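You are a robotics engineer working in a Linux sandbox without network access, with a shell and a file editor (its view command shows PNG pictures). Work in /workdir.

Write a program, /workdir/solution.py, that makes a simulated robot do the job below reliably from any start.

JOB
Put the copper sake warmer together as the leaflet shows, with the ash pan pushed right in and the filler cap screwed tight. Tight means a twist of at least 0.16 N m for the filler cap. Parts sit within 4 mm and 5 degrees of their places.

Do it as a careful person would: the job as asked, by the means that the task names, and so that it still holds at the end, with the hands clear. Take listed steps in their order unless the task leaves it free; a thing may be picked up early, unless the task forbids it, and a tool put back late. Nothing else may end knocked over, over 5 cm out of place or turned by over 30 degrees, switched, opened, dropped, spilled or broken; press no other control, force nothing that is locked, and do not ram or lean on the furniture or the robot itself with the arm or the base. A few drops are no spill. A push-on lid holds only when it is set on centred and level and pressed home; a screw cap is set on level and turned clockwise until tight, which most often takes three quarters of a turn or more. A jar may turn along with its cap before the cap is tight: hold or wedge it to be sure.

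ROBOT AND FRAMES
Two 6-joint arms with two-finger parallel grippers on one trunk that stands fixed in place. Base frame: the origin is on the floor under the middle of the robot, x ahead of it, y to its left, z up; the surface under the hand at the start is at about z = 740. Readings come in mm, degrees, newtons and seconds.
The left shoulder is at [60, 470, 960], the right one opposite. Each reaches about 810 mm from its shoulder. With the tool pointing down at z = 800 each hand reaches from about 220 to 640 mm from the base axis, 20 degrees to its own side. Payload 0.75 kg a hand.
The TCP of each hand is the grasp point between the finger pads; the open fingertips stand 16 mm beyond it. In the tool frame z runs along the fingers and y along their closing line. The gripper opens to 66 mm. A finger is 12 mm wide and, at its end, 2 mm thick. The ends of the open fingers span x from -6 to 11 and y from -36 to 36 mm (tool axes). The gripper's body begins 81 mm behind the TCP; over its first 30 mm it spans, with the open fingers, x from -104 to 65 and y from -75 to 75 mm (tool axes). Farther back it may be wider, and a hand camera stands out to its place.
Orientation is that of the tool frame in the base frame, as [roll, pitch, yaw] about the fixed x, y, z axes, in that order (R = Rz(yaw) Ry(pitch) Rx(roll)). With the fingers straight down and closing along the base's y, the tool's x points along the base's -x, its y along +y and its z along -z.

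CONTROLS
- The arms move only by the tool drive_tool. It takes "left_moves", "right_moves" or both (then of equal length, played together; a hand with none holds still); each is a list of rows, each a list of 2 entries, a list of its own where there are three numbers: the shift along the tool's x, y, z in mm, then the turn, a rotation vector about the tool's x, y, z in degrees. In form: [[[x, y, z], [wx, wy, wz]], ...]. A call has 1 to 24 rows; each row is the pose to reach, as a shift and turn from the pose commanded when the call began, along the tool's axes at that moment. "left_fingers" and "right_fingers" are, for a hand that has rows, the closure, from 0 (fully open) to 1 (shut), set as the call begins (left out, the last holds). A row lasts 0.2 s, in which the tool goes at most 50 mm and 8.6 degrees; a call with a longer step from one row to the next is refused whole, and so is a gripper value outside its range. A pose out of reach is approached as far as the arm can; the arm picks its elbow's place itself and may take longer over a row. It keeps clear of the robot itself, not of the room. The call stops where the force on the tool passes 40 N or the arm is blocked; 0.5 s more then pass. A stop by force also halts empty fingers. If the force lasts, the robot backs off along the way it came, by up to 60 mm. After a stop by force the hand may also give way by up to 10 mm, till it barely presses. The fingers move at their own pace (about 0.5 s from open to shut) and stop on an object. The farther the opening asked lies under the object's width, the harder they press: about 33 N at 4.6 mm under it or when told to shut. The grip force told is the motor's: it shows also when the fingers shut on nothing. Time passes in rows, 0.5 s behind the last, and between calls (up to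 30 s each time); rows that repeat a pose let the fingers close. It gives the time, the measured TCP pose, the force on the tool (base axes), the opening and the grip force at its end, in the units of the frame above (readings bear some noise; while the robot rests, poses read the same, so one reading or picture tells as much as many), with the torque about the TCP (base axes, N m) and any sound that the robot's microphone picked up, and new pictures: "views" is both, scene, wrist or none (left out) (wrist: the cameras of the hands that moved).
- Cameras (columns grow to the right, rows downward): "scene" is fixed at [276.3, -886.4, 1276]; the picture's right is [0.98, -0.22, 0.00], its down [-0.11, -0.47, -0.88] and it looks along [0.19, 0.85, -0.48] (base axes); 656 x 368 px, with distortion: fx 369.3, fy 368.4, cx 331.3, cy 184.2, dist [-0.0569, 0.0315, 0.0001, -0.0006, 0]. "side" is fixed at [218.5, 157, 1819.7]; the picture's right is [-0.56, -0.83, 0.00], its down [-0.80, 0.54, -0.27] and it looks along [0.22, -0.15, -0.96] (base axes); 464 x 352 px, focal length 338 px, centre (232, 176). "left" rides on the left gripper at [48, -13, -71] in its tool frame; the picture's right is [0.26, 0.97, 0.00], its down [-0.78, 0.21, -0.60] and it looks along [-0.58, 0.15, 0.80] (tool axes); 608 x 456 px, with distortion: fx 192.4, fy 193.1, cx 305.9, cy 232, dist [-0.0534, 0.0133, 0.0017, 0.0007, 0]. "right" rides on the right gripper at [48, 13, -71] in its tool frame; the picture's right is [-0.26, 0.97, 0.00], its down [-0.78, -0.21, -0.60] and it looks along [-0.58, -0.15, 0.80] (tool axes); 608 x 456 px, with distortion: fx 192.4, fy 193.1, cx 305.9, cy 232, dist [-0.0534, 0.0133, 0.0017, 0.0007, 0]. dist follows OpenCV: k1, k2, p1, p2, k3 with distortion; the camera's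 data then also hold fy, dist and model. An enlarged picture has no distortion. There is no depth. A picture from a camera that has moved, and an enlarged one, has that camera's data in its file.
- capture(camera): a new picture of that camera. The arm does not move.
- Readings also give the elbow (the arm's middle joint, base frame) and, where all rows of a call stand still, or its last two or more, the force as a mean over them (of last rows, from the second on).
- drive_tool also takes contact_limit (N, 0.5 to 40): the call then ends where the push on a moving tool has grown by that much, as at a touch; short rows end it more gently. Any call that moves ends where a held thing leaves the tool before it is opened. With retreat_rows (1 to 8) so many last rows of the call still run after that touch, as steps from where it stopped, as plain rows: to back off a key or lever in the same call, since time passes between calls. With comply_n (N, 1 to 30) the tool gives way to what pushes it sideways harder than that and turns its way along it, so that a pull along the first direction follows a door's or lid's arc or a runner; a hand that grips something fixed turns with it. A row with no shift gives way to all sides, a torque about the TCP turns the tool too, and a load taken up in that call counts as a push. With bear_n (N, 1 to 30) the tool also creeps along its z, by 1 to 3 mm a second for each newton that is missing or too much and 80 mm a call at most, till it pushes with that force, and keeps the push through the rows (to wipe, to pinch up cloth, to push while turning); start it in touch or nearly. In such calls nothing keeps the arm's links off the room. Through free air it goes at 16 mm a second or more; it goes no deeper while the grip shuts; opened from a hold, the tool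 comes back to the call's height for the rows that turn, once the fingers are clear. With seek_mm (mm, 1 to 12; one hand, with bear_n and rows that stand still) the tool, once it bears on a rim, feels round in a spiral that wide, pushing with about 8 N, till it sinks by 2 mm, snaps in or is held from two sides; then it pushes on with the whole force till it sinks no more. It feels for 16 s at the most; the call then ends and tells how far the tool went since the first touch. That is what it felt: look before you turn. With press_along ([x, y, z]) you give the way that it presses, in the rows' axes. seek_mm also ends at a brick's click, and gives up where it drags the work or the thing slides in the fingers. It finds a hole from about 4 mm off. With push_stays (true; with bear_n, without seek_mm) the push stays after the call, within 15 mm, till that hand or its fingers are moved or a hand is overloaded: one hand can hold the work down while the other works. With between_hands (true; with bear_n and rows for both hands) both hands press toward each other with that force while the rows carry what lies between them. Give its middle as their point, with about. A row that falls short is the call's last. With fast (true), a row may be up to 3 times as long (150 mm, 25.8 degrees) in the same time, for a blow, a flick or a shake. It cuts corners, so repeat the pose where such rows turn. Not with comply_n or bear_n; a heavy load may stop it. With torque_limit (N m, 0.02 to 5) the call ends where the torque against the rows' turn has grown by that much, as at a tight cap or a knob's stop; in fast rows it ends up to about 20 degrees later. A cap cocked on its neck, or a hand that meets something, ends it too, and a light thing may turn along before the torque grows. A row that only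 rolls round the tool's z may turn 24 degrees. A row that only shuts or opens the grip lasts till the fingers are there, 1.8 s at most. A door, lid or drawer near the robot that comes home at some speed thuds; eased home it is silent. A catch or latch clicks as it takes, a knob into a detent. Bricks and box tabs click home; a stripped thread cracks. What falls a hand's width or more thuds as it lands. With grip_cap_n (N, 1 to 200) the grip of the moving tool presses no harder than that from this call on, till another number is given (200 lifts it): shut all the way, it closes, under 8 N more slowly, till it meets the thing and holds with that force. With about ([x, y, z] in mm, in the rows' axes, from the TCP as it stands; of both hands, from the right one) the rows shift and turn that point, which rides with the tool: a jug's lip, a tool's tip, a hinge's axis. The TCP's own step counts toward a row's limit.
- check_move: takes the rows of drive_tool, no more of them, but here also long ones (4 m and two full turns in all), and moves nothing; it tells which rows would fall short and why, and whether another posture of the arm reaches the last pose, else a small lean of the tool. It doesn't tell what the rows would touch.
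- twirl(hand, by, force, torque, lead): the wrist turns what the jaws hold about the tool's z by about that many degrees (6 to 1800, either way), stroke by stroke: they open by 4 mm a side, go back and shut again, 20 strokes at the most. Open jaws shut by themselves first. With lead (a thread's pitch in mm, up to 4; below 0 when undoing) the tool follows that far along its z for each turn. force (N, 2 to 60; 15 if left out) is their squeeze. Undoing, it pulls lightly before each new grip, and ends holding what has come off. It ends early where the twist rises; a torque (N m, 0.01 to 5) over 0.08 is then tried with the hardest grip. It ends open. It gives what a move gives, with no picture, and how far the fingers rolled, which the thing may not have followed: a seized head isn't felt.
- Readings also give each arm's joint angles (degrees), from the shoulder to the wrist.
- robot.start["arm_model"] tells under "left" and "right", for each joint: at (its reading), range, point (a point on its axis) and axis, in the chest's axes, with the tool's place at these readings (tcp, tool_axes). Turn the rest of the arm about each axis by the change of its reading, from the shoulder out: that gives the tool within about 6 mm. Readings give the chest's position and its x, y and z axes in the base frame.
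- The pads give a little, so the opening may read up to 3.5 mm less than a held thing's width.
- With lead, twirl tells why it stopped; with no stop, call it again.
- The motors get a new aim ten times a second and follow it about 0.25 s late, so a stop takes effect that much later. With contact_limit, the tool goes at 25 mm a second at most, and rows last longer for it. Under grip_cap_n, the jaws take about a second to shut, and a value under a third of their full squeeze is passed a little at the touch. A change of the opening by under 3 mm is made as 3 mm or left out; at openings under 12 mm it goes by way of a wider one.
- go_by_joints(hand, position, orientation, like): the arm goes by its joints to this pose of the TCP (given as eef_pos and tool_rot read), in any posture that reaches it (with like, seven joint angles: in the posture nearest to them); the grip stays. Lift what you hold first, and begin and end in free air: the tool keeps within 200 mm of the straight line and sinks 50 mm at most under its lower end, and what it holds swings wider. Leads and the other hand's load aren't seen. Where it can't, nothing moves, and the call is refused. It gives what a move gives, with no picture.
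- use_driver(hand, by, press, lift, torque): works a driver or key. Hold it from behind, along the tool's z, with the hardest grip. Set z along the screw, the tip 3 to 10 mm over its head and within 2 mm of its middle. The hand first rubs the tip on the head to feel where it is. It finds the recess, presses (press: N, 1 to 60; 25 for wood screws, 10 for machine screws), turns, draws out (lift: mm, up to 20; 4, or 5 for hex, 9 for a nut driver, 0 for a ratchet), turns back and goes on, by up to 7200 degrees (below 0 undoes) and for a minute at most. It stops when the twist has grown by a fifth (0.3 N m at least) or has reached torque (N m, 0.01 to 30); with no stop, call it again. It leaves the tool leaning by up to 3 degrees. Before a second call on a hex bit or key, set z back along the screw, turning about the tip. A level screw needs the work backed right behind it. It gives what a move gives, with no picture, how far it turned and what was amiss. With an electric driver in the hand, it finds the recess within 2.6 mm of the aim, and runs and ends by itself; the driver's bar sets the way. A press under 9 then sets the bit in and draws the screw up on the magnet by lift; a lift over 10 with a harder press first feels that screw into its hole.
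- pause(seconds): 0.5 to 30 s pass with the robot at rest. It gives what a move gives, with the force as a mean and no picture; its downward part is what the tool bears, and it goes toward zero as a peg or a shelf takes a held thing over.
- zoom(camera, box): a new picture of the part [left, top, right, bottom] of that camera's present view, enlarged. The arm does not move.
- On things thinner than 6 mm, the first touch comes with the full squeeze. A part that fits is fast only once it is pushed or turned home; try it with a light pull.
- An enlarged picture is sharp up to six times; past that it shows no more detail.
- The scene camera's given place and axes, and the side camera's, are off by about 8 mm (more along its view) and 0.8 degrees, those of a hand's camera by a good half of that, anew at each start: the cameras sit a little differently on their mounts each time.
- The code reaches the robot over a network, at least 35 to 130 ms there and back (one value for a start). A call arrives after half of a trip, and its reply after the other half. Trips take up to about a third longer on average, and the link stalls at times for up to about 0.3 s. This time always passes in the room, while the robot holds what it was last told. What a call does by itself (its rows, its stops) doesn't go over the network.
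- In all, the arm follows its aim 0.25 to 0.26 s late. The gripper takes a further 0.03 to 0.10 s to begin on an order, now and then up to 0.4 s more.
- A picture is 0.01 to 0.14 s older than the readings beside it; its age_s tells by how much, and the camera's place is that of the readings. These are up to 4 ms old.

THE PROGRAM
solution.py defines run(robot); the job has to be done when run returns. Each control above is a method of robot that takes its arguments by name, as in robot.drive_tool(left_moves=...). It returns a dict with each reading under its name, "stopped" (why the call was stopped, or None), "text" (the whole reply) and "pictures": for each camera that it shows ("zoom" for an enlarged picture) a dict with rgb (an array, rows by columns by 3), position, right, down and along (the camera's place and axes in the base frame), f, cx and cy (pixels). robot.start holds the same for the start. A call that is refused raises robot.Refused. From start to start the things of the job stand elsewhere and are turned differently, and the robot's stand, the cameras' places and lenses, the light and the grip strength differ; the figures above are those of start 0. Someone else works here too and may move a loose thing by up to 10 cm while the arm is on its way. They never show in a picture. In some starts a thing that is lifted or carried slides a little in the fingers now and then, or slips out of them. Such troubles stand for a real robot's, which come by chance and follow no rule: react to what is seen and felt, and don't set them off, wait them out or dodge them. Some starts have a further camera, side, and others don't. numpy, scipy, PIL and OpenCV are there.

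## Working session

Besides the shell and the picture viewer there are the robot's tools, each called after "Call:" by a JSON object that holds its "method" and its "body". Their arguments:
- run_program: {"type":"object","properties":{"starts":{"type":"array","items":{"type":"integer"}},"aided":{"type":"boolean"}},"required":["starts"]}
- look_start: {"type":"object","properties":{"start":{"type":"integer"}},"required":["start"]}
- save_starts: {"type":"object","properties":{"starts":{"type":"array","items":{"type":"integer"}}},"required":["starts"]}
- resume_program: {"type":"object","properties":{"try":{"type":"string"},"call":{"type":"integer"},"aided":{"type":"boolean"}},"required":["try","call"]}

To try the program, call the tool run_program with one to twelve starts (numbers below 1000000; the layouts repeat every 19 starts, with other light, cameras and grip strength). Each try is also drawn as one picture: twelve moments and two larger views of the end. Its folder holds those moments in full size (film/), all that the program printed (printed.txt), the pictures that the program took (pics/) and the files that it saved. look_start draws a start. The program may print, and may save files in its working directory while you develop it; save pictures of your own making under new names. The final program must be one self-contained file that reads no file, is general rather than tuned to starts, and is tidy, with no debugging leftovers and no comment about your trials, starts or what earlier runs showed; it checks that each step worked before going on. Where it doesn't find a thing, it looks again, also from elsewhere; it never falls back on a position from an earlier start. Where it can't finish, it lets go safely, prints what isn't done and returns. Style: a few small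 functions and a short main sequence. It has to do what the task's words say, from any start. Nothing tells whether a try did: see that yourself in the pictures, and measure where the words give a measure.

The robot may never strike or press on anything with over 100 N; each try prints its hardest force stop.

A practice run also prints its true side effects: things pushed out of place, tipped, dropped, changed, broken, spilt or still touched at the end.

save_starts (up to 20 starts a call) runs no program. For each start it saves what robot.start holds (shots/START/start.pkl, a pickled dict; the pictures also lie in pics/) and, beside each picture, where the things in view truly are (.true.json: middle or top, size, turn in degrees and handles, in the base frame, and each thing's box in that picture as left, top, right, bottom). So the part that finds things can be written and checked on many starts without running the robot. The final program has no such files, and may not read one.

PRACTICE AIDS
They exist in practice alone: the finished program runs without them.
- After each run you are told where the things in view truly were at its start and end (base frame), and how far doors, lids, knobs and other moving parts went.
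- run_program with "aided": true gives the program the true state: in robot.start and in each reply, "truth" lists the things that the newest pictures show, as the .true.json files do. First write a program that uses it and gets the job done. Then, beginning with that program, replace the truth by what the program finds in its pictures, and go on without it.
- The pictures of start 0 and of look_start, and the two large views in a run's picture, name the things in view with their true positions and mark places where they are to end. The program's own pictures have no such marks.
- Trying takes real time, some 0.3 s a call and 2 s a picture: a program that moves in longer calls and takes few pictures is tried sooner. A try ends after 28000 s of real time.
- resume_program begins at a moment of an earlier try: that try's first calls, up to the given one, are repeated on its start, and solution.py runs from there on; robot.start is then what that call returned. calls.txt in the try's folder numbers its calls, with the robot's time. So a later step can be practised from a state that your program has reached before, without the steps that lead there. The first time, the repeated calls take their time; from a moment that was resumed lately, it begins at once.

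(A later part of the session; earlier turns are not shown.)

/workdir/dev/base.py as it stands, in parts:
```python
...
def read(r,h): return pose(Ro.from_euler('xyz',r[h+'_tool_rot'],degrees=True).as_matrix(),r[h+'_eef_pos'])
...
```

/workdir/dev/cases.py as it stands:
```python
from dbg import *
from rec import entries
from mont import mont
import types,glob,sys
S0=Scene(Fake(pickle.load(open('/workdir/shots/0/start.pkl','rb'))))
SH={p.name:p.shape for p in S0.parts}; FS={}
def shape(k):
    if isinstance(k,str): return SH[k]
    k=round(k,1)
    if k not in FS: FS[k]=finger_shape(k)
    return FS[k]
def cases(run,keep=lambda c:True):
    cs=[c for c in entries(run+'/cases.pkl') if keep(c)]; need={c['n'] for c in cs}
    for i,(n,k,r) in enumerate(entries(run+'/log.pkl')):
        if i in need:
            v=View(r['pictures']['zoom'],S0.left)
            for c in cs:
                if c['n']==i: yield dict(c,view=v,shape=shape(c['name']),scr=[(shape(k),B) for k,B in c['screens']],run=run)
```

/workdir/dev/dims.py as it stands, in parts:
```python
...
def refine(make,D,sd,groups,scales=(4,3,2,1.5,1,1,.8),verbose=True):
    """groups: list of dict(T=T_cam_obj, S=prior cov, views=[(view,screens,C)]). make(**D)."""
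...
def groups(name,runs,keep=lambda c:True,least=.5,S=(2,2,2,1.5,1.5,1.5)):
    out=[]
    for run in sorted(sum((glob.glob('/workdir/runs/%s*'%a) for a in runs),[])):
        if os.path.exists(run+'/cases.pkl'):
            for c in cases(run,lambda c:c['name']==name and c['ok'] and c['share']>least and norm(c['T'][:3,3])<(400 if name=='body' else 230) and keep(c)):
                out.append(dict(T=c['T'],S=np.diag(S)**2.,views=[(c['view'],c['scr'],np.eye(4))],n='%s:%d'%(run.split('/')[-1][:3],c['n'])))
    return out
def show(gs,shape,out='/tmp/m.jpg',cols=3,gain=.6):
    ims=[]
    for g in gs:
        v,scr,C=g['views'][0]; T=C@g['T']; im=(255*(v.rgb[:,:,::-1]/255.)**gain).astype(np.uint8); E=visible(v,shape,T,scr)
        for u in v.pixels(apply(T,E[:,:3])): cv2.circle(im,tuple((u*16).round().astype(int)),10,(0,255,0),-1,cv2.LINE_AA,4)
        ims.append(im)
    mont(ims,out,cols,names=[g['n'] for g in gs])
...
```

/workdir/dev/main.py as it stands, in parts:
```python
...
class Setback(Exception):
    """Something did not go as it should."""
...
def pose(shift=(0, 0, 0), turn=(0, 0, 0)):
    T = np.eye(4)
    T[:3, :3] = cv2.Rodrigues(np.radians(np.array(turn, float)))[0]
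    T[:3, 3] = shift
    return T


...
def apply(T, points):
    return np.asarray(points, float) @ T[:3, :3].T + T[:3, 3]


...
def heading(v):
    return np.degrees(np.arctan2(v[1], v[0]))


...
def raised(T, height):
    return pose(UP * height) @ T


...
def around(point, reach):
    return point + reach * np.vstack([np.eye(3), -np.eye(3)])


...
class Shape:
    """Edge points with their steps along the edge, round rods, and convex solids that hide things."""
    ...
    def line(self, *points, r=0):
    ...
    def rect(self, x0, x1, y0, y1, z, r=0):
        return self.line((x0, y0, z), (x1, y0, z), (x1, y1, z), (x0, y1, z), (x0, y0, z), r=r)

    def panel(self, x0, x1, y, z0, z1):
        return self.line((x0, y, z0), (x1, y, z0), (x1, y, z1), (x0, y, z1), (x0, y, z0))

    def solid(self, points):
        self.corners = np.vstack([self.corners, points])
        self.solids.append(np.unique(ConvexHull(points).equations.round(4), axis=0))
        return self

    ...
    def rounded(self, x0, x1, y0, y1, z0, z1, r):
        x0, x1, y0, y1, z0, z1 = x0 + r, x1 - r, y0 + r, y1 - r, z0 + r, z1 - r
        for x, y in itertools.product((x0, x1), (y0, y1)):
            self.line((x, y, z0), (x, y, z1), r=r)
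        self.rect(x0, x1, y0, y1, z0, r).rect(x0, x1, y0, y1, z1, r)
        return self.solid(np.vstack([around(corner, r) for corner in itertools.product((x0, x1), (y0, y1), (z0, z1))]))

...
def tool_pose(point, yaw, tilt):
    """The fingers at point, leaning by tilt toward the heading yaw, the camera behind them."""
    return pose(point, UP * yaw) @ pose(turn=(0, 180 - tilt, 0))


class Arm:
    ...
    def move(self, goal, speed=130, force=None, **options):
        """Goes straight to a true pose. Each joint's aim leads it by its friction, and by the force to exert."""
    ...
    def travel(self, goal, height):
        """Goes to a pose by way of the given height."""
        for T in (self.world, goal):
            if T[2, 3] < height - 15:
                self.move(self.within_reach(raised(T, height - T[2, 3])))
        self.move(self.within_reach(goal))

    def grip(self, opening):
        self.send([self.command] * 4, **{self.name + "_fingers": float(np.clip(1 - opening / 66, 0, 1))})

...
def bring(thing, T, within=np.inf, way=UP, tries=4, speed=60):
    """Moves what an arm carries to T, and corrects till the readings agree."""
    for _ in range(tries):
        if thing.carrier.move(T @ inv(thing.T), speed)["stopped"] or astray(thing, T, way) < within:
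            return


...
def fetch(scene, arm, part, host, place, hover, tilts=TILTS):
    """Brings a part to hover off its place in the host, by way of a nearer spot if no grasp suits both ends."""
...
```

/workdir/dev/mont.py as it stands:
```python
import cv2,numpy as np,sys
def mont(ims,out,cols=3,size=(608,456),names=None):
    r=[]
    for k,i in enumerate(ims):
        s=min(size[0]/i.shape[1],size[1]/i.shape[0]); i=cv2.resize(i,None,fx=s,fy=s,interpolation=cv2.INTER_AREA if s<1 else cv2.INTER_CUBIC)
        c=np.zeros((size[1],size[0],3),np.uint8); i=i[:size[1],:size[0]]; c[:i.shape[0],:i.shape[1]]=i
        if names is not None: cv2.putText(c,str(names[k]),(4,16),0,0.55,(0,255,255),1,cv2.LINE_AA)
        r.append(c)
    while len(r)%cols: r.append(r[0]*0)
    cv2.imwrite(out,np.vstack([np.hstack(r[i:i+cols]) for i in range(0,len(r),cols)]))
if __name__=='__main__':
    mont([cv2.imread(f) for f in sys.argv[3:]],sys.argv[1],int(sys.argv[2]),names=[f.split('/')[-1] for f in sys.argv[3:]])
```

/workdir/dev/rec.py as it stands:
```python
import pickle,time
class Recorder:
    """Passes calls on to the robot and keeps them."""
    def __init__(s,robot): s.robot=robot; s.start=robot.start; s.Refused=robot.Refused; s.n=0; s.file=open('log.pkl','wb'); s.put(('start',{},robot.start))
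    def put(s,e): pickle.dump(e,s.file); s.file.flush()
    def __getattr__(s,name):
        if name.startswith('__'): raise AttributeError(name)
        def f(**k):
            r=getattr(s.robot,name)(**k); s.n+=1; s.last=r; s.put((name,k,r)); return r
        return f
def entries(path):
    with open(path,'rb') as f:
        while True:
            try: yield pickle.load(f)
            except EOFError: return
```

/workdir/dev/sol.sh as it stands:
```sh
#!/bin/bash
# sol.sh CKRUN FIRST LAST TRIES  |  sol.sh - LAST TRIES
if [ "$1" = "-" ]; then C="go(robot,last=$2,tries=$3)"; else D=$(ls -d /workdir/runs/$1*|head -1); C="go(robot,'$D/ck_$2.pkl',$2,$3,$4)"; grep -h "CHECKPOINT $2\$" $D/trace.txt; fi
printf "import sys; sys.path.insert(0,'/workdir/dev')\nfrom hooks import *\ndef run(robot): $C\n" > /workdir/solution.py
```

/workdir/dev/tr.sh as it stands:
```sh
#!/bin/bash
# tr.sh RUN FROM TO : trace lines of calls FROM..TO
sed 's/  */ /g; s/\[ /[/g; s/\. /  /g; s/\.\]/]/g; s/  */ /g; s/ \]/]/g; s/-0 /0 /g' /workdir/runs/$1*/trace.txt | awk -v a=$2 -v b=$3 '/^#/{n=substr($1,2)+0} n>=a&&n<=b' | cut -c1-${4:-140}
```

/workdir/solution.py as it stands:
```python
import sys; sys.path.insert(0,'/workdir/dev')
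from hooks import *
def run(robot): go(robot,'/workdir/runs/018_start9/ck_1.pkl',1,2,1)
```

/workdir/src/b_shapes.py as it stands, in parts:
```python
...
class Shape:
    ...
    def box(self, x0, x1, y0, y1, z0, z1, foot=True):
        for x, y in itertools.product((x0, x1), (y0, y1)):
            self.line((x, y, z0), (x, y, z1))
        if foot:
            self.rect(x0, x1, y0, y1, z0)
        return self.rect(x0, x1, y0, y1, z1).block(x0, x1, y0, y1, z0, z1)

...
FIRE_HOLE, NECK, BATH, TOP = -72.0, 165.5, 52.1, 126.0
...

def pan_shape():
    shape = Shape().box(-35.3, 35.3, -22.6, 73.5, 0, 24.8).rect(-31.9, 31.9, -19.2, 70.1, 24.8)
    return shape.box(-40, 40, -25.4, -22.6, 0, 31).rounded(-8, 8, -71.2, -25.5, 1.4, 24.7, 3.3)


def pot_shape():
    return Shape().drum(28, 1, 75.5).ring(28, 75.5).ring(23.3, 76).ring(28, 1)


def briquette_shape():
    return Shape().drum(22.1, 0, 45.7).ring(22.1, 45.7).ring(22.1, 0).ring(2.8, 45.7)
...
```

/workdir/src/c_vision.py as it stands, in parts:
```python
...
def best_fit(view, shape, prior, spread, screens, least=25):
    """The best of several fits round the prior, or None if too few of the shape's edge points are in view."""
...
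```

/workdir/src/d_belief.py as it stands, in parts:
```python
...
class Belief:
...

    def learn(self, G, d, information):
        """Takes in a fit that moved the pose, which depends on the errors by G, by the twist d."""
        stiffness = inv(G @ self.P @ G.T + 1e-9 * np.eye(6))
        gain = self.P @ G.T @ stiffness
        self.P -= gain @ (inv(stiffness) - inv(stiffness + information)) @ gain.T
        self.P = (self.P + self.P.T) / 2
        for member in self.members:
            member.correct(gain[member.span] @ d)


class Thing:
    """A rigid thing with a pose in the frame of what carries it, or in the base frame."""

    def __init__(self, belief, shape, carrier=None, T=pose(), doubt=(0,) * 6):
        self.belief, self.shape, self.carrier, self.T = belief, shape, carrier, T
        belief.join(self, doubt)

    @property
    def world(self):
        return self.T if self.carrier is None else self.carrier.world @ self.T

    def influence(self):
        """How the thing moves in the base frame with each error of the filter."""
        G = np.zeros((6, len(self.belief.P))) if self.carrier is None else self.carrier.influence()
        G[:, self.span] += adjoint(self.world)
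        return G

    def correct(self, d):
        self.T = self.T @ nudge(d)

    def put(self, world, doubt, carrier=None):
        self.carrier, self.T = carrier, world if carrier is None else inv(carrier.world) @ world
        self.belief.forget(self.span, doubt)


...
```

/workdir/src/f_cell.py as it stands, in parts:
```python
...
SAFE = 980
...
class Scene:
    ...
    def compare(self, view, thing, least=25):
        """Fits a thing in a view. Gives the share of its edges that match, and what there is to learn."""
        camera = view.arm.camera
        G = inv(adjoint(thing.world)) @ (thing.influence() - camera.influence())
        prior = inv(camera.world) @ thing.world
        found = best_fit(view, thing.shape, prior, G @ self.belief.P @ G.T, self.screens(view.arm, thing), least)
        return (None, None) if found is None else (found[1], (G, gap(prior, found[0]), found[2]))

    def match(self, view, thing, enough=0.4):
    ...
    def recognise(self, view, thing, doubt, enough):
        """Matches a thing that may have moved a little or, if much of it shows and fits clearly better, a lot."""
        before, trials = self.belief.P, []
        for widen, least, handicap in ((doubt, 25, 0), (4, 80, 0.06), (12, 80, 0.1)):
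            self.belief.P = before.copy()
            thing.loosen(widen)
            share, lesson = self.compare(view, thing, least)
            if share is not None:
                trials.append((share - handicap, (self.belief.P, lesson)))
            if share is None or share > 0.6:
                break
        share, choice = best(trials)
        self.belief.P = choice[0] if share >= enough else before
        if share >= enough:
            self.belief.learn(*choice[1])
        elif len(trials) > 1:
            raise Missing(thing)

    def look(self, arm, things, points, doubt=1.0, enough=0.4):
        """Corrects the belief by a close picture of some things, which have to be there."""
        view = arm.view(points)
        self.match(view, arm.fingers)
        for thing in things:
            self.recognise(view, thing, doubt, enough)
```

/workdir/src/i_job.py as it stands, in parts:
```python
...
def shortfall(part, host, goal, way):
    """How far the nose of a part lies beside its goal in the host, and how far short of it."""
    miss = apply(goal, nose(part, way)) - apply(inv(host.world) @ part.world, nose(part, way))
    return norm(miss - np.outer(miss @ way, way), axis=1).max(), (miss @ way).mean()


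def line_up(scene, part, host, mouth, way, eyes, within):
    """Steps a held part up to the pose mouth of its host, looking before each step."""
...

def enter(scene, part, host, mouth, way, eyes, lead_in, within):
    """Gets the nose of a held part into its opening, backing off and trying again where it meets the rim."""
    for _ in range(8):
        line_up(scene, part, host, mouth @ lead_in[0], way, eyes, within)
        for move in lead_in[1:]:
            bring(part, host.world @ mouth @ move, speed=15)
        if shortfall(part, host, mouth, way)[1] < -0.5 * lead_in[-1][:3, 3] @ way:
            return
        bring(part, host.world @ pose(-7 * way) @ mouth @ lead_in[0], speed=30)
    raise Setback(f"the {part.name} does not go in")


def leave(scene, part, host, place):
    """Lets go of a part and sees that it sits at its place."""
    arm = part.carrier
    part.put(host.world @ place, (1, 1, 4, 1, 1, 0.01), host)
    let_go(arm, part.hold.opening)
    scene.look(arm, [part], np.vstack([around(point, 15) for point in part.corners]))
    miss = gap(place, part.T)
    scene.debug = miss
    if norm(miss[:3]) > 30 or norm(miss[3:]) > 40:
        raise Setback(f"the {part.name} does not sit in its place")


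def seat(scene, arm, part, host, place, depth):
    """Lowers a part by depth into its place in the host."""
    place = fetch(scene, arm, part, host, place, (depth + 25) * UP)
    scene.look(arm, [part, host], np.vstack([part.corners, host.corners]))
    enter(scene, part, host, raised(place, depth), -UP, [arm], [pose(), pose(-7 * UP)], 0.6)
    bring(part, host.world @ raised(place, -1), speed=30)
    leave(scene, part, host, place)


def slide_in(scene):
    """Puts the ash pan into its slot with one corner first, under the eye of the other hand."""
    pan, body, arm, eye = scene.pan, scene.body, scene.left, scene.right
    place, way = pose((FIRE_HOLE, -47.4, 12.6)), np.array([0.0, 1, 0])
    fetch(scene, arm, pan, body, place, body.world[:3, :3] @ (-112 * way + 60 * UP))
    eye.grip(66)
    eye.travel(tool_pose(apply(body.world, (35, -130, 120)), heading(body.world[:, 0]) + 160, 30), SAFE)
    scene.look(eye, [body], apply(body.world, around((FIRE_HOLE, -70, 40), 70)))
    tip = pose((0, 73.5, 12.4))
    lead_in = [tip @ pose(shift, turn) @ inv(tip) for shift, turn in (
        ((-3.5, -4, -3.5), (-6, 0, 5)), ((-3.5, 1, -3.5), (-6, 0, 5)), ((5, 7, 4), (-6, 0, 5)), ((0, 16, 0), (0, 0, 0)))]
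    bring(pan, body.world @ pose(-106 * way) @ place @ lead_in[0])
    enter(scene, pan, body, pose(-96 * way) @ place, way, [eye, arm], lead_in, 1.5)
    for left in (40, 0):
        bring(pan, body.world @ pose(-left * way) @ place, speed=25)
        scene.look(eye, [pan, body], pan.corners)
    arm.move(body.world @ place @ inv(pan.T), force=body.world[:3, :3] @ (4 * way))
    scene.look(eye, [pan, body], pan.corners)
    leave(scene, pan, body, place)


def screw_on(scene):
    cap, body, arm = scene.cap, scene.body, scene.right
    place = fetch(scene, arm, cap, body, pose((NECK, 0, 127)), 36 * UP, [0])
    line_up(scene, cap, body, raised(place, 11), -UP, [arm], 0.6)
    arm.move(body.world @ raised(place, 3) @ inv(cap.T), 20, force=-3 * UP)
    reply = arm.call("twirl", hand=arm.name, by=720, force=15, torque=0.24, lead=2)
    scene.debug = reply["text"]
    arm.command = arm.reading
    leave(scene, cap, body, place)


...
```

Call:
{"method": "resume_program", "body": {"try": "018_start9", "call": 149}}

```text
start 9: the program ran to its end; ended at 348 s after 61 calls; force stops 0; side effects: kd pot is still touched; picture: runs/022_start9/film.png
truly, at the start (base frame, mm): copper warmer body middle [570.0, -40.0, 809.0], turned -89.0 degrees; ash pan middle [446.0, 184.0, 755.0], turned -87.0 degrees; iron fire pot middle [544.0, 289.0, 778.0], turned -88.0 degrees; charcoal briquette middle [418.0, 310.0, 763.0], turned -64.0 degrees; snack grill middle [643.0, 192.0, 772.0], turned -3.0 degrees; bath cover middle [504.0, -390.0, 757.0], turned -94.0 degrees; tin beaker middle [630.0, -258.0, 798.0], turned -92.0 degrees; beaker lid middle [368.0, -43.0, 754.0], turned -89.0 degrees; tin beaker middle [643.0, -327.0, 798.0], turned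 -97.0 degrees; beaker lid middle [453.0, -188.0, 754.0], turned -101.0 degrees; sake thermometer middle [629.0, 354.0, 786.0], turned -90.0 degrees; filler cap middle [421.0, 61.0, 749.0], turned -90.0 degrees
truly, at the end (base frame, mm): copper warmer body middle [563.0, -62.0, 809.0], turned -117.0 degrees; ash pan middle [481.0, 106.0, 755.0], turned -114.0 degrees; iron fire pot middle [498.0, 79.0, 928.0], turned -120.0 degrees; charcoal briquette middle [418.0, 310.0, 763.0], turned -64.0 degrees; snack grill middle [643.0, 192.0, 772.0], turned -3.0 degrees; bath cover middle [504.0, -390.0, 757.0], turned -94.0 degrees; tin beaker middle [630.0, -258.0, 798.0], turned -92.0 degrees; beaker lid middle [283.0, -98.0, 754.0], turned -89.0 degrees; tin beaker middle [643.0, -327.0, 798.0], turned -97.0 degrees; beaker lid middle [464.0, -239.0, 754.0], turned -101.0 degrees; sake thermometer middle [629.0, 354.0, 786.0], turned -90.0 degrees; filler cap middle [324.0, -159.0, 749.0], turned -105.0 degrees; sake warmer leaflet middle [839.0, 7.0, 873.0], turned -79.0 degrees
setback 2 the body is not where it was
FAILED Missing('the body is not where it was')
```

```bash
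cd /workdir; dev/tr.sh 022 163 200 | grep -v '^ '| head -70; ls runs/022_start9/ov/
```

```text
#163 mv l [-1 -3 -79] miss [0.3 1.5 -1.3 0.5 0.1 0.1] F [-1 -1 3] w15.4 
#164 grip 66 -> 65.6
#165 mv r [21 242 -35] miss [1.1 0.1 -3.8 -1.1 0.4 -0.1] F [-6 -7 -3] w65.6 
#166 mv r [20 241 -31] miss [0.4 0.2 -4.1 -0.3 -0.3 -0] F [-6 -11 -2] w65.6 
#166 mv r [42 483 -70] miss [0.4 0.2 -4.1 -0.3 -0.3 -0] F [-6 -11 -2] w65.6 
#167 mv r [0 0 -116] miss [0.4 -0.7 2.8 -0.2 -0.2 0] F [1 2 3] w65.6 
#168 see r body 0.85 n87 [0.7 0.3 0.3 0.2 -0.1 -0.2]
#169 mv l [2 -8 -51] miss [0.8 -2.1 2.1 -0.8 0.2 -0.1] F [-4 6 2] w15.4 
#169 line_up ash pan body
#170 see r ash pan 0.62 n428 [0.6 0.5 0.8 -0.3 0.2 -0.3]
#170 see r body 0.79 n44 [-0.5 0.4 0 0 0.1 0]
#171 see l ash pan 0.73 n162 [0.1 -0.3 0.1 0.1 0 -0.1]
#171 see l body hidden
#171 off 4.9 short 8.4
#172 mv l [6 1 -3] miss [-0.3 -1.1 0 -0.1 -0.1 -0.1] F [-5 7 2] w15.4 
#173 see r ash pan 0.63 n422 [-0.3 0.1 0.7 -0.1 0 -0]
#173 see r body 0.65 n41 [-0.7 0.4 0 0 0.1 0]
#174 see l ash pan 0.73 n166 [0.2 0 -0.3 0.1 0 -0]
#174 see l body hidden
#174 off 2.0 short 3.6
#175 mv l [2 1 -0] miss [-0.4 0.2 -0.3 0 -0.1 0.1] F [-4 6 1] w15.4 
#176 see r ash pan 0.61 n419 [-0.2 0.2 0.4 -0.1 0 -0]
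#176 see r body 0.63 n40 [-0.9 0.5 0 0 0 0]
#177 see l ash pan 0.72 n166 [0.1 -0.1 -0.2 0.1 0 -0]
#177 see l body hidden
#177 off 0.6 short 3.1
#178 mv l [8 -2 0] miss [-7.6 0.1 -1.9 0.6 0.8 -0.3] F [-11 12 5] w15.4 
#179 mv l [11 -10 9] miss [-10.4 3.5 -6.5 1.4 1.4 0.3] F [-15 14 5] w15.4 
#180 mv l [21 9 -9] miss [-1.5 -2.6 -1.5 -0.1 -0.5 -0.9] F [-8 -2 -2] w15.4 
#180 off 4.7 short -15.3
#181 mv l [40 -8 2] miss [-6.9 -3.8 -4 0.9 0.5 -1.9] F [-18 11 2] w15.7 
#182 see r ash pan 0.51/0.52/0.53 n306 [-2.6 -2.2 0 0.7 -0.9 -1.6]
#182 see r body 0.10 n50 [0 0 0 0 0 -0]
#183 mv l [47 -12 4] miss [-6.1 -5.1 -1.5 0.1 0.5 -1.7] F [-20 14 3] w15.7 
#184 see r ash pan 0.52/0.53/0.53 n189 [1.5 0.3 -0.1 -0.3 -0.4 -1.2]
#184 see r body 0.14 n59 [0 0 0 0 0 -0]
#185 mv l [6 6 1] miss [12.5 3.8 3.1 -0.7 -0.8 0.5] F [-12 2 -4] w16.0 [3.84 -1.11 0]
#186 see r ash pan 0.43 n39 [-0.1 0.3 1 -1.5 0 -0.2]
#186 see r body 0.12 n79 [0 0 0 0 0 -0]
#186 leave ash pan body
#187 mv l [0 0 0] miss [4.1 3.1 0.9 -0.3 0 1] F [-12 3 -4] w15.7 
#188 grip 34 -> 33.6
#189 mv l [0 0 45] miss [24.2 14.1 12.2 -2.4 -1.9 4.2] F [1 -1 -8] w33.9 
#190 see l ash pan 0.15 n122 [0 0 0 0 0 -0]
#190 DONE the ash pan [0 0 0 0 0 0]
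#190 CHECKPOINT 2
#190 seat left fire pot body
#190 take left fire pot tilt20 hd-15
#191 mv r [0 0 117] miss [-0.7 0.2 0.9 0.2 0.2 0.2] F [0 1 -7] w65.6 
#192 mv r [-20 -241 35] miss [-1 -1.4 0.8 0.7 -0.1 -0.1] F [6 9 1] w65.6 
#193 mv r [-19 -240 34] miss [-0.5 2.5 -1.7 0.7 0.3 0.2] F [-6 0 -6] w65.6 
#193 mv r [-39 -482 69] miss [-0.5 2.5 -1.7 0.7 0.3 0.2] F [-6 0 -6] w65.6 
#194 grip 66 -> 65.9
#195 mv l [0 0 138] miss [1.2 -0.2 0.2 -0.2 0 0.4] F [2 -2 -6] w65.9 
#196 mv l [77 167 -0] miss [1.5 0.7 0.4 -0.2 0.2 -0.1] F [-11 5 -2] w65.9 
#197 mv l [-1 -1 -99] miss [-1.6 -0.1 -0.1 0.2 0.2 -0.2] F [1 0 5] w65.9 
#198 see l fire pot 0.74 n218 [-1.4 -0.3 0.1 0.1 0.1 -0]
#199 mv l [2 -1 -42] miss [-0.3 -2 -1.3 0 0.2 0] F [0 -1 4] w65.9 
#200 see l fire pot 0.73 n218 [-1 0.1 0.7 0 0.1 0]
153.jpg
155.jpg
160.jpg
168.jpg
170.jpg
171.jpg
173.jpg
174.jpg
176.jpg
177.jpg
182.jpg
184.jpg
186.jpg
190.jpg
198.jpg
200.jpg
207.jpg
210.jpg
```

```bash
cd /workdir; python3 dev/mont.py /tmp/m.jpg 3 runs/022_start9/ov/{168,170,176,177,182,190}.jpg
```

```text
(no output)
```

View /tmp/m.jpg

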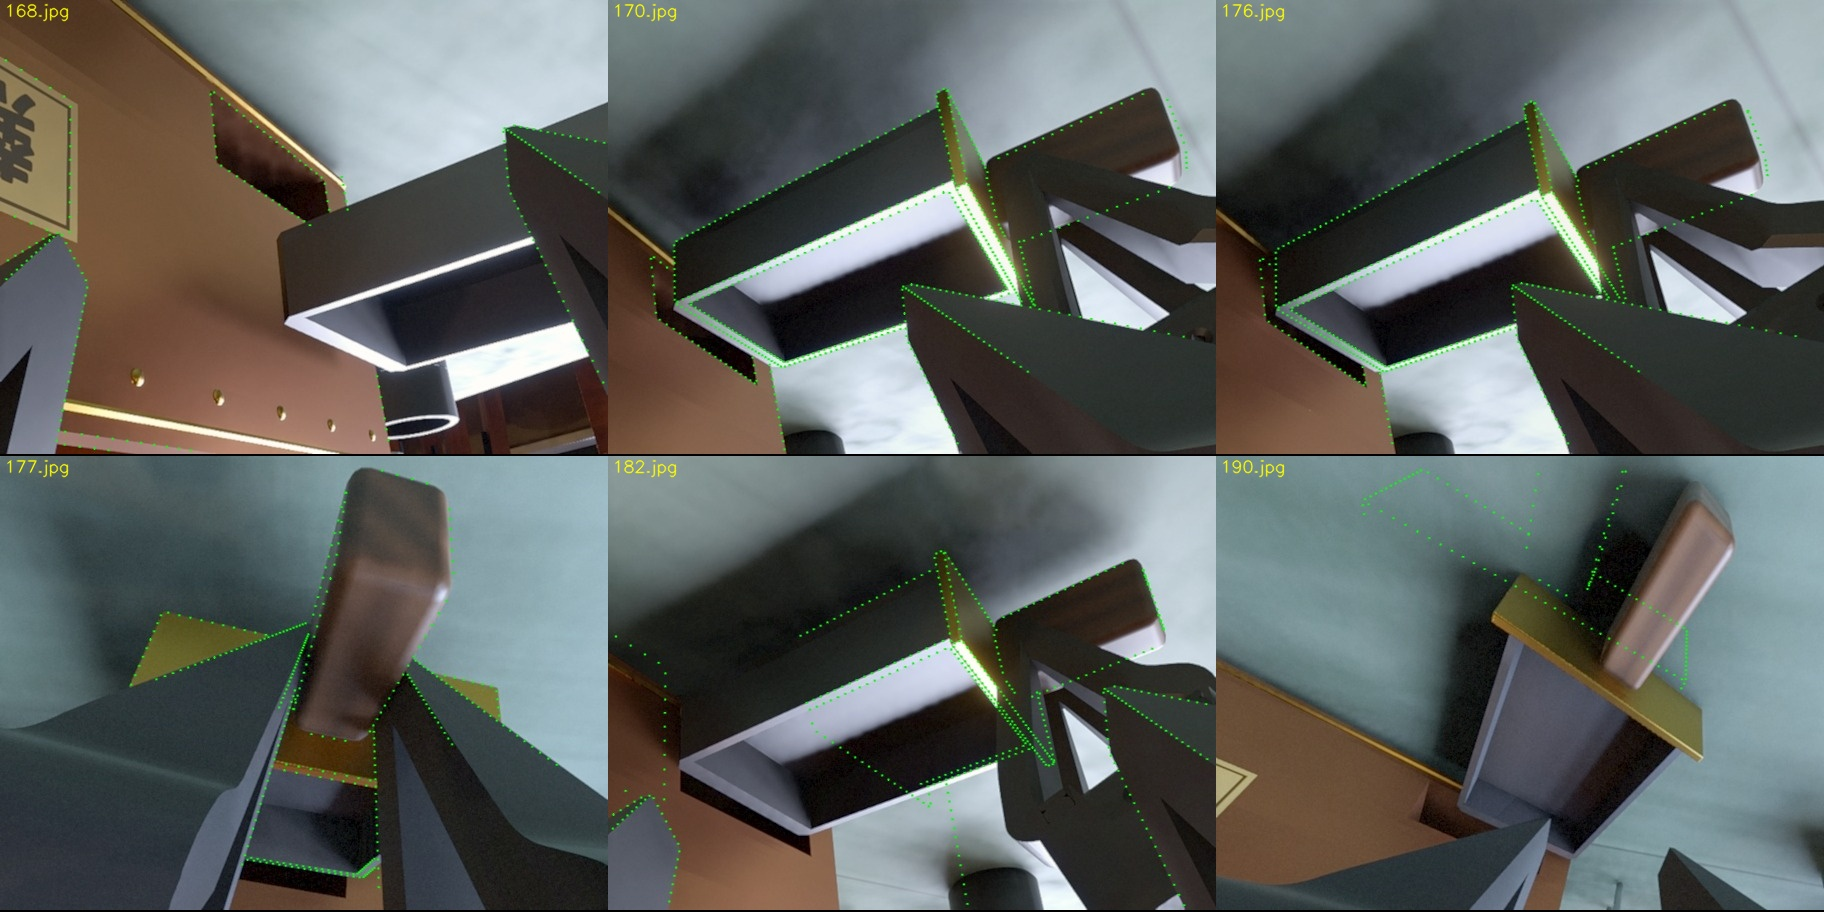

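```bash
cd /workdir; cat > /tmp/p1.py <<'E'
import sys; sys.path.insert(0,'/workdir/dev')
from dims import *
def pan(w,y1,y0,h,t,pw,pt,pz0,ph,hw,hy,hz0,hz1,z0,r,hb):
    return Shape().box(-w,w,y0,y1,z0,h).rect(t-w,w-t,y0+t,y1-t,h).box(-pw,pw,y0-pt,y0,pz0,ph).rounded(-hw,hw,hy,y0-pt,hz0,hz1,r)
gs=groups('ash pan',['018','019','022'],lambda c:c['n']!=6,least=.55,S=(4,4,4,2,2,2)); print([g['n'] for g in gs])
T0=[g['T'] for g in gs]
for y1 in(73.5,76,78):
    D=dict(w=35.3,y1=y1,y0=-22.6,h=24.7,t=3.3,pw=40,pt=2.8,pz0=0,ph=31,hw=8,hy=-71,hz0=1.4,hz1=24.7,z0=0,r=3.3,hb=-25.5)
    sh=pan(**D); out=[]
    for g,T in zip(gs,T0):
        v,scr,_=g['views'][0]; r=best_fit(v,sh,T,g['S'],scr); g['T']=r[0]; out.append(r[1])
    print(y1,np.mean(out).round(3),end=' ')
    D=refine(pan,D,{'*':1.5,'y0':0,'pz0':0,'pw':0,'r':0,'hb':0},gs,scales=(3,2,1.5,1,1,1,1))
    if y1==76: show([g for g in gs if g['n'] in('022:21','022:27','019:32')],pan(**D))
E
python3 /tmp/p1.py | sed 's/([0-9.]*)//g'
```

```text
['018:31', '018:33', '018:40', '018:44', '018:49', '018:153', '018:199', '018:201', '018:206', '018:213', '018:216', '019:4', '019:8', '019:10', '019:16', '019:23', '019:27', '019:33', '019:39', '022:4', '022:11', '022:21', '022:22', '022:24', '022:25', '022:28']
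73.5 0.726 w=35.43 y1=74.26 h=24.44 t=3.51 pt=2.87 ph=30.73 hw=7.97 hy=-69.93 hz0=-0.50 hz1=24.30 z0=-0.22 share 0.791
76 0.721 w=35.40 y1=74.80 h=24.56 t=3.51 pt=2.87 ph=30.71 hw=7.97 hy=-69.96 hz0=-0.51 hz1=24.30 z0=-0.28 share 0.79
78 0.72 w=35.40 y1=77.40 h=24.46 t=3.34 pt=2.92 ph=30.63 hw=7.97 hy=-70.04 hz0=-0.55 hz1=24.23 z0=-0.23 share 0.785
```

View /tmp/m.jpg

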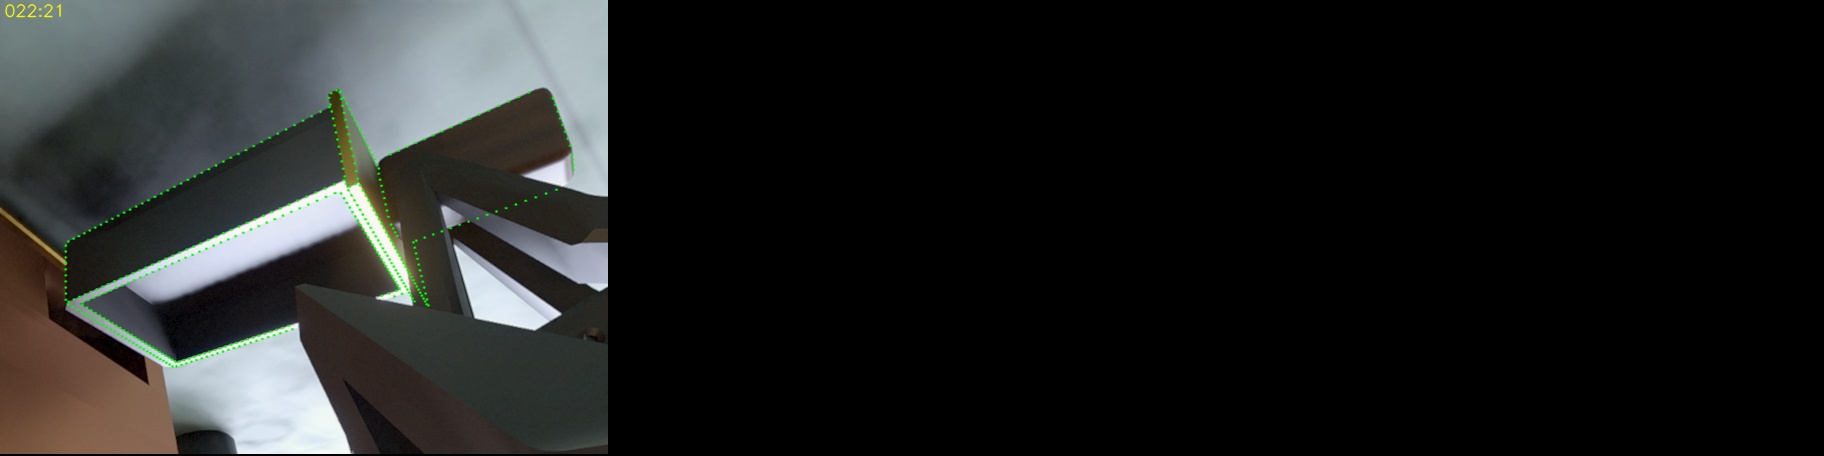

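```bash
cd /workdir; cat > /tmp/p1.py <<'E'
import sys; sys.path.insert(0,'/workdir/dev')
from dims import *
def pan(w,y1,y0,h,t,pw,pt,pz0,ph,hw,hy,hz0,hz1,z0,r):
    return Shape().box(-w,w,y0,y1,z0,h).rect(t-w,w-t,y0+t,y1-t,h).box(-pw,pw,y0-pt,y0,pz0,ph).rounded(-hw,hw,hy,y0-pt,hz0,hz1,r)
gs=groups('ash pan',['014','015','018','019','022'],lambda c:c['n']!=6,least=.55,S=(4,4,4,2,2,2))
D=dict(w=35.2,y1=77.4,y0=-22.6,h=24.8,t=3.2,pw=40,pt=3,pz0=0,ph=31,hw=8,hy=-69.6,hz0=0,hz1=24.6,z0=0,r=3.3)
sh=pan(**D); out=[]
for g in gs:
    v,scr,_=g['views'][0]; r=best_fit(v,sh,g['T'],g['S'],scr); g['T']=r[0]; out.append(r[1])
print(np.round(out,2))
D=refine(pan,D,{'*':1,'y0':0,'pz0':0,'pw':0,'y1':0,'z0':0,'hz0':0},gs,scales=(1.5,1,1,1,1))
show([g for g in gs if g['n'] in('022:21','022:28','019:33')],pan(**D))
E
python3 /tmp/p1.py | sed 's/([0-9.]*)//g'
```

```text
[0.67 0.7  0.68 0.74 0.7  0.69 0.7  0.69 0.69 0.71 0.8  0.7  0.72 0.7  0.74 0.73 0.75 0.78 0.72 0.77 0.73 0.82 0.79 0.78 0.73 0.73 0.78 0.77 0.72 0.76 0.61 0.77 0.62 0.77 0.78]
w=35.26 h=24.73 t=3.32 pt=2.82 ph=30.81 hw=7.92 hy=-69.98 hz1=24.13 r=2.81 share 0.773
```

View /tmp/m.jpg

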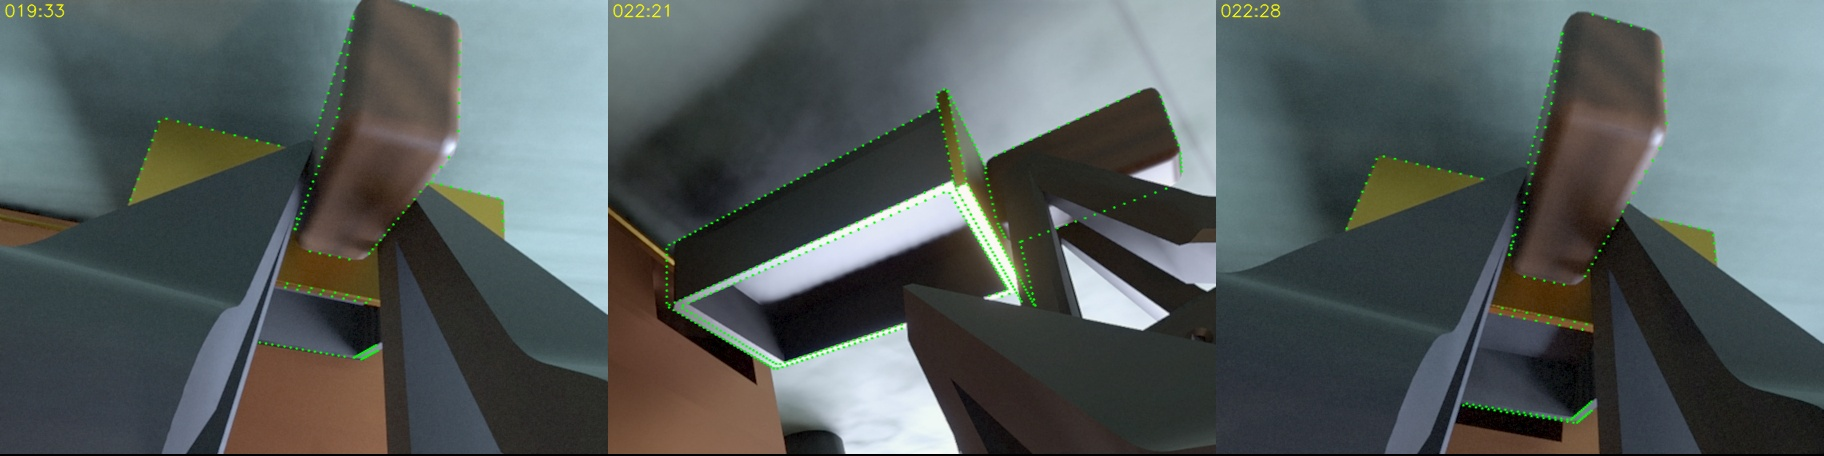

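```bash
cd /workdir; python3 - <<'E'
import sys; sys.path.insert(0,'/workdir/dev')
from cases import *
ims=[]
for i,(n,k,r) in enumerate(entries('runs/022_start9/log.pkl')):
    if i in(19,21,41):
        p=r['pictures']['zoom']; print(i,k,p['f'],p['cx'],p['cy'])
        im=(255*(p['rgb'][:,:,::-1]/255.)**.45).astype(np.uint8)
        ims.append({19:im[60:400,170:608],21:im[60:400,20:458],41:im[90:430,150:588]}[i])
mont(ims,'/tmp/m.jpg',3,size=(657,510))
E
```

```text
19 {'camera': 'right', 'box': [228, 159, 389, 280]} 713.8 294.2 274.9
21 {'camera': 'right', 'box': [271, 108, 454, 245]} 612.6 114.5 412.5
41 {'camera': 'left', 'box': [97, 0, 424, 245]} 337.4 388.5 431.2
```

View /tmp/m.jpg

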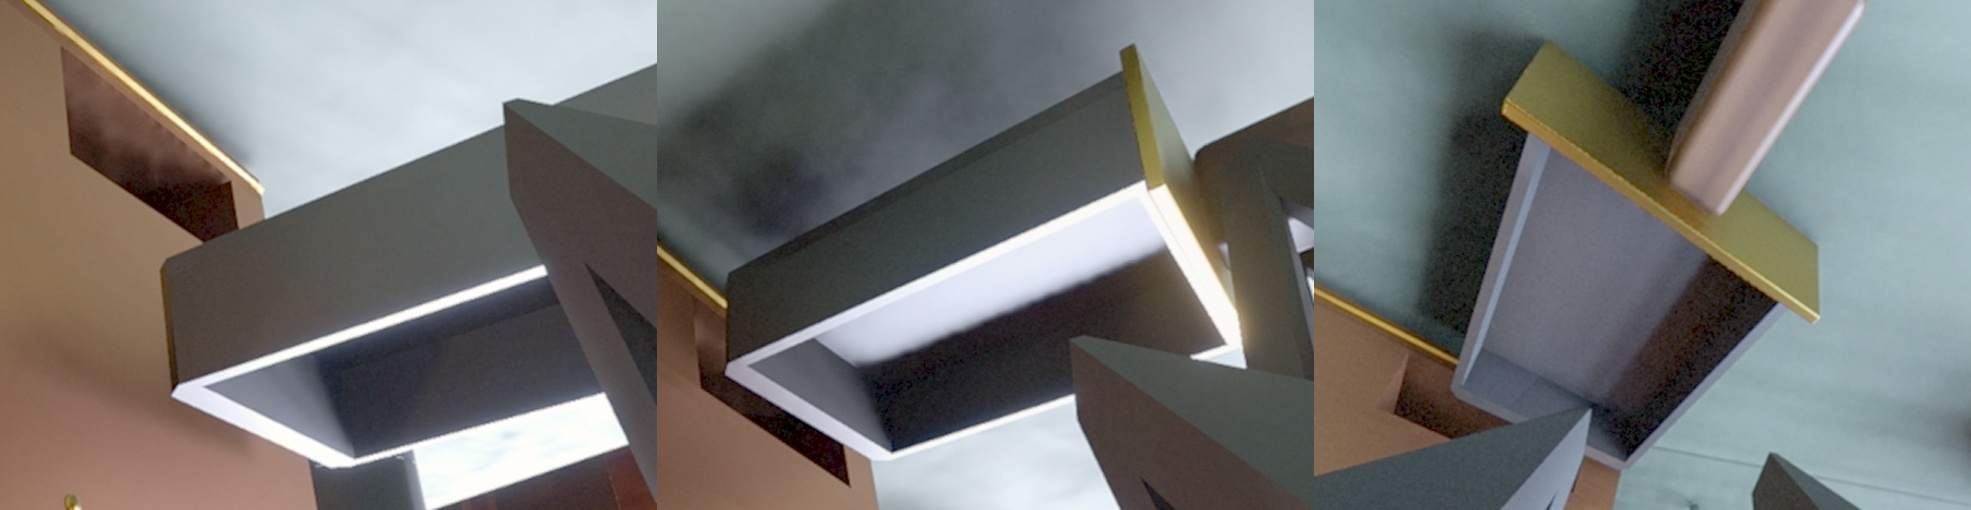

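```bash
cd /workdir; cat > /tmp/p1.py <<'E'
import sys; sys.path.insert(0,'/workdir/dev')
from dims import *
def pan(w,y1,y0,h,t,pw,pt,ph,hw,hy,hz1,r,yn,cx,ct,cb,yi):
    s=Shape().rect(t-w,w-t,y0+t,yi,h).box(-pw,pw,y0-pt,y0,0,ph).rounded(-hw,hw,hy,y0-pt,0,hz1,r).panel(cx-w,w-cx,yn,cb,h-ct)
    for x in(-w,w):
        for z in(0,h): s.line((x,y0,z),(x,y1,z))
    return s.solid([(x,y,z) for x in(-w,w) for y in(y0,y1) for z in(0,h)]+[(x,yn,z) for x in(cx-w,w-cx) for z in(cb,h-ct)])
gs=groups('ash pan',['014','015','018','019','022'],lambda c:c['n']!=6,least=.55,S=(4,4,4,2,2,2)); T0=[g['T'] for g in gs]
for ct in(0.1,2):
  D=dict(w=35.2,y1=74.4,y0=-22.6,h=24.6,t=3.2,pw=40,pt=3,ph=31,hw=8,hy=-69.8,hz1=24.3,r=3,yn=77.4,cx=2,ct=ct,cb=2,yi=71.2)
  sh=pan(**D); out=[]
  for g,T in zip(gs,T0):
    v,scr,_=g['views'][0]; r=best_fit(v,sh,T,g['S'],scr); g['T']=r[0]; out.append(r[1])
  print(np.mean(out).round(3),end=' ')
  D=refine(pan,D,{'*':1,'y0':0,'pw':0,'yn':.3,'y1':0},gs,scales=(2,1.5,1,1,1,1))
show([g for g in gs if g['n'] in('022:21','022:28','022:4')],pan(**D))
E
python3 /tmp/p1.py | sed 's/([0-9.]*)//g'
```

```text
0.763 w=35.47 h=24.56 t=3.41 pt=2.77 ph=30.76 hw=7.93 hy=-70.02 hz1=24.12 r=2.89 yn=77.31 cx=3.68 ct=0.11 cb=2.00 yi=70.55 share 0.814
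0.753 w=35.40 h=24.60 t=3.40 pt=2.78 ph=30.84 hw=7.96 hy=-70.01 hz1=24.32 r=3.09 yn=77.88 cx=3.40 ct=0.83 cb=2.00 yi=70.39 share 0.794
```

View /tmp/m.jpg

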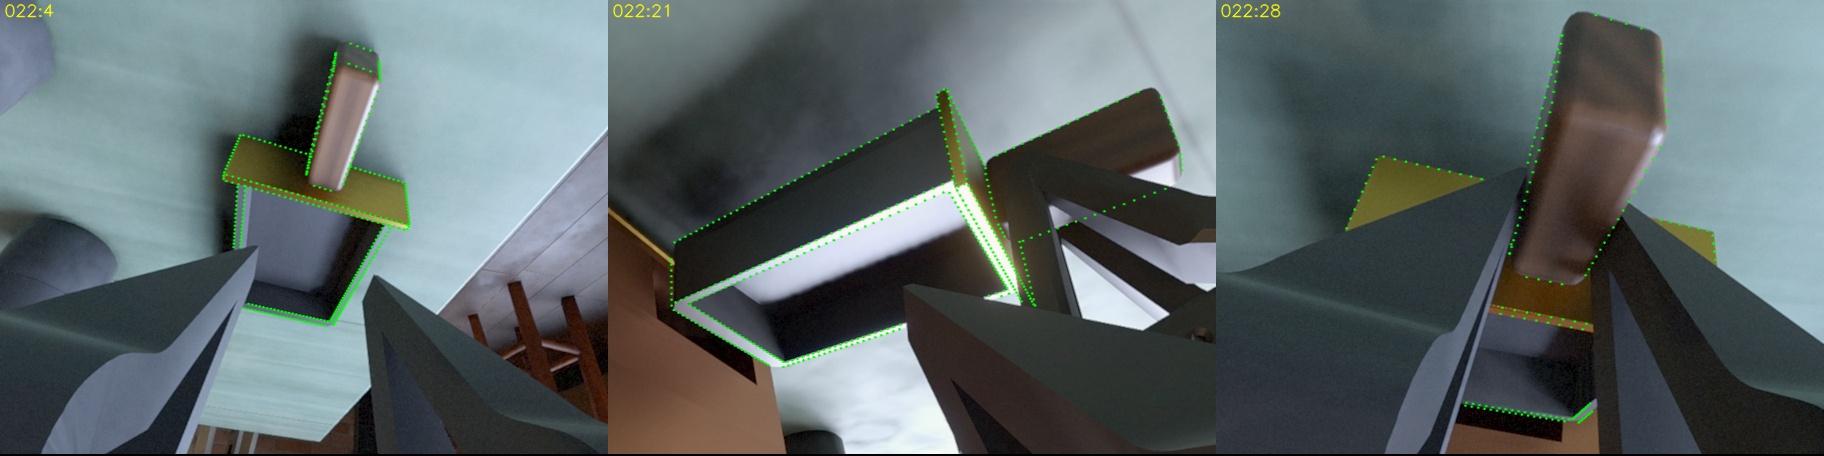

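```bash
cd /workdir; python3 - <<'E'
p='src/b_shapes.py'; s=open(p).read()
a=s.index('def pan_shape'); b=s.index('def pot_shape')
s=s[:a]+'''def pan_shape():
    shape = Shape().rect(-32.1, 32.1, -19.2, 70.6, 24.6).panel(-31.8, 31.8, 77.3, 0, 24.6)
    for x, z in itertools.product((-35.4, 35.4), (0, 24.6)):
        shape.line((x, -22.6, z), (x, 74, z))
    plan = ((35.4, -22.6), (35.4, 74), (31.8, 77.3))
    shape.solid([(side * x, y, z) for side in (-1, 1) for x, y in plan for z in (0, 24.6)])
    return shape.box(-40, 40, -25.4, -22.6, 0, 30.8).rounded(-8, 8, -70, -25.4, 0, 24.1, 2.9)


'''+s[b:]
open(p,'w').write(s)

p='src/d_belief.py'; s=open(p).read()
a=s.index('    def learn'); b=s.index('class Thing')
s=s[:a]+'''    def learn(self, G, d, information, flaws):
        """Takes in a fit that moved a pose by the twist d. G: how the pose depends on the errors.

        flaws is the covariance of what even a sharp picture may be off by.
        """
        spread = G @ self.P @ G.T + 1e-9 * np.eye(6)
        gain = self.P @ G.T @ inv(np.eye(6) + information @ (spread + flaws))
        correction = gain @ (inv(spread) + information) @ d
        self.P = self.P - gain @ information @ G @ self.P
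        self.P = (self.P + self.P.T) / 2
        for member in self.members:
            member.correct(correction[member.span])


'''+s[b:]
open(p,'w').write(s)

p='src/f_cell.py'; s=open(p).read()
s=s.replace('''        return (None, None) if found is None else (found[1], (G, gap(prior, found[0]), found[2]))
''','''        if found is None:
            return None, None
        depth = 0.004 * np.r_[inv(prior)[:3, 3], 0, 0, 0]
        return found[1], (G, gap(prior, found[0]), found[2], np.outer(depth, depth) + 0.05 ** 2 * np.eye(6))
''').replace("((doubt, 25, 0), (4, 80","((doubt, 14, 0), (4, 80")
open(p,'w').write(s)

p='src/i_job.py'; s=open(p).read()
a=s.index('def enter'); b=s.index('def leave')
s=s[:a]+'''def push(part, goal, force, speed=20):
    part.carrier.move(goal @ inv(part.T), speed, force)


def enter(scene, part, host, mouth, way, eyes, within):
    """Gets the nose of a held part into its opening, backing off and trying again where it meets the rim."""
    for _ in range(8):
        line_up(scene, part, host, mouth, way, eyes, within)
        push(part, host.world @ pose(7 * way) @ mouth, host.world[:3, :3] @ way, 12)
        if shortfall(part, host, mouth, way)[1] < -4:
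            return
        bring(part, host.world @ pose(-5 * way) @ mouth, speed=30)
    raise Setback(f"the {part.name} does not go in")


'''+s[b:]
a=s.index('def seat'); b=s.index('def screw_on')
s=s[:a]+'''def seat(scene, arm, part, host, place, depth):
    """Lowers a part by depth into its place in the host."""
    place = fetch(scene, arm, part, host, place, (depth + 25) * UP)
    scene.look(arm, [part, host], np.vstack([part.corners, host.corners]))
    enter(scene, part, host, raised(place, depth), -UP, [arm], 0.6)
    push(part, host.world @ raised(place, -2), -UP, 30)
    leave(scene, part, host, place)


def slide_in(scene):
    """Pushes the ash pan into its slot, under the eye of the other hand."""
    pan, body, arm, eye = scene.pan, scene.body, scene.left, scene.right
    place, way = pose((FIRE_HOLE, -47.4, 12.9)), np.array([0.0, 1, 0])
    fetch(scene, arm, pan, body, place, body.world[:3, :3] @ (-125 * way + 60 * UP))
    eye.grip(66)
    eye.travel(tool_pose(apply(body.world, (35, -130, 120)), heading(body.world[:, 0]) + 160, 30), SAFE)
    scene.look(eye, [body], apply(body.world, around((FIRE_HOLE, -70, 40), 70)))
    bring(pan, body.world @ pose(-115 * way) @ place)
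    enter(scene, pan, body, pose(-100 * way) @ place, way, [eye, arm], 0.8)
    for left in (75, 40, 0):
        push(pan, body.world @ pose(-left * way) @ place, 0 * way)
        scene.look(eye, [pan, body], np.vstack([pan.corners, apply(body.world, around((0, -70, 40), 40))]))
        shortfall(pan, body, place, way)
    push(pan, body.world @ place, body.world[:3, :3] @ (4 * way))
    scene.look(eye, [pan, body], pan.corners)
    shortfall(pan, body, place, way)
    leave(scene, pan, body, place)


'''+s[b:]
open(p,'w').write(s)
E
python3 - <<'E'
import numpy as np
from numpy.linalg import inv
r=np.random.default_rng(0); A=r.normal(size=(9,9)); P=A@A.T; G=r.normal(size=(6,9)); B=r.normal(size=(6,6)); I=B@B.T; F=np.diag(r.random(6)); z=r.normal(size=6)
S=G@P@G.T; d=np.linalg.solve(inv(S)+I,I@z); K=P@G.T@inv(S+inv(I)+F); g=P@G.T@inv(np.eye(6)+I@(S+F))
print(abs(K@z-g@(inv(S)+I)@d).max(),abs(K@G@P-g@I@G@P).max())
E
dev/sol.sh 018 1 2 1
```

```text
1.3322676295501878e-15 3.197442310920451e-14
#149 CHECKPOINT 1
```

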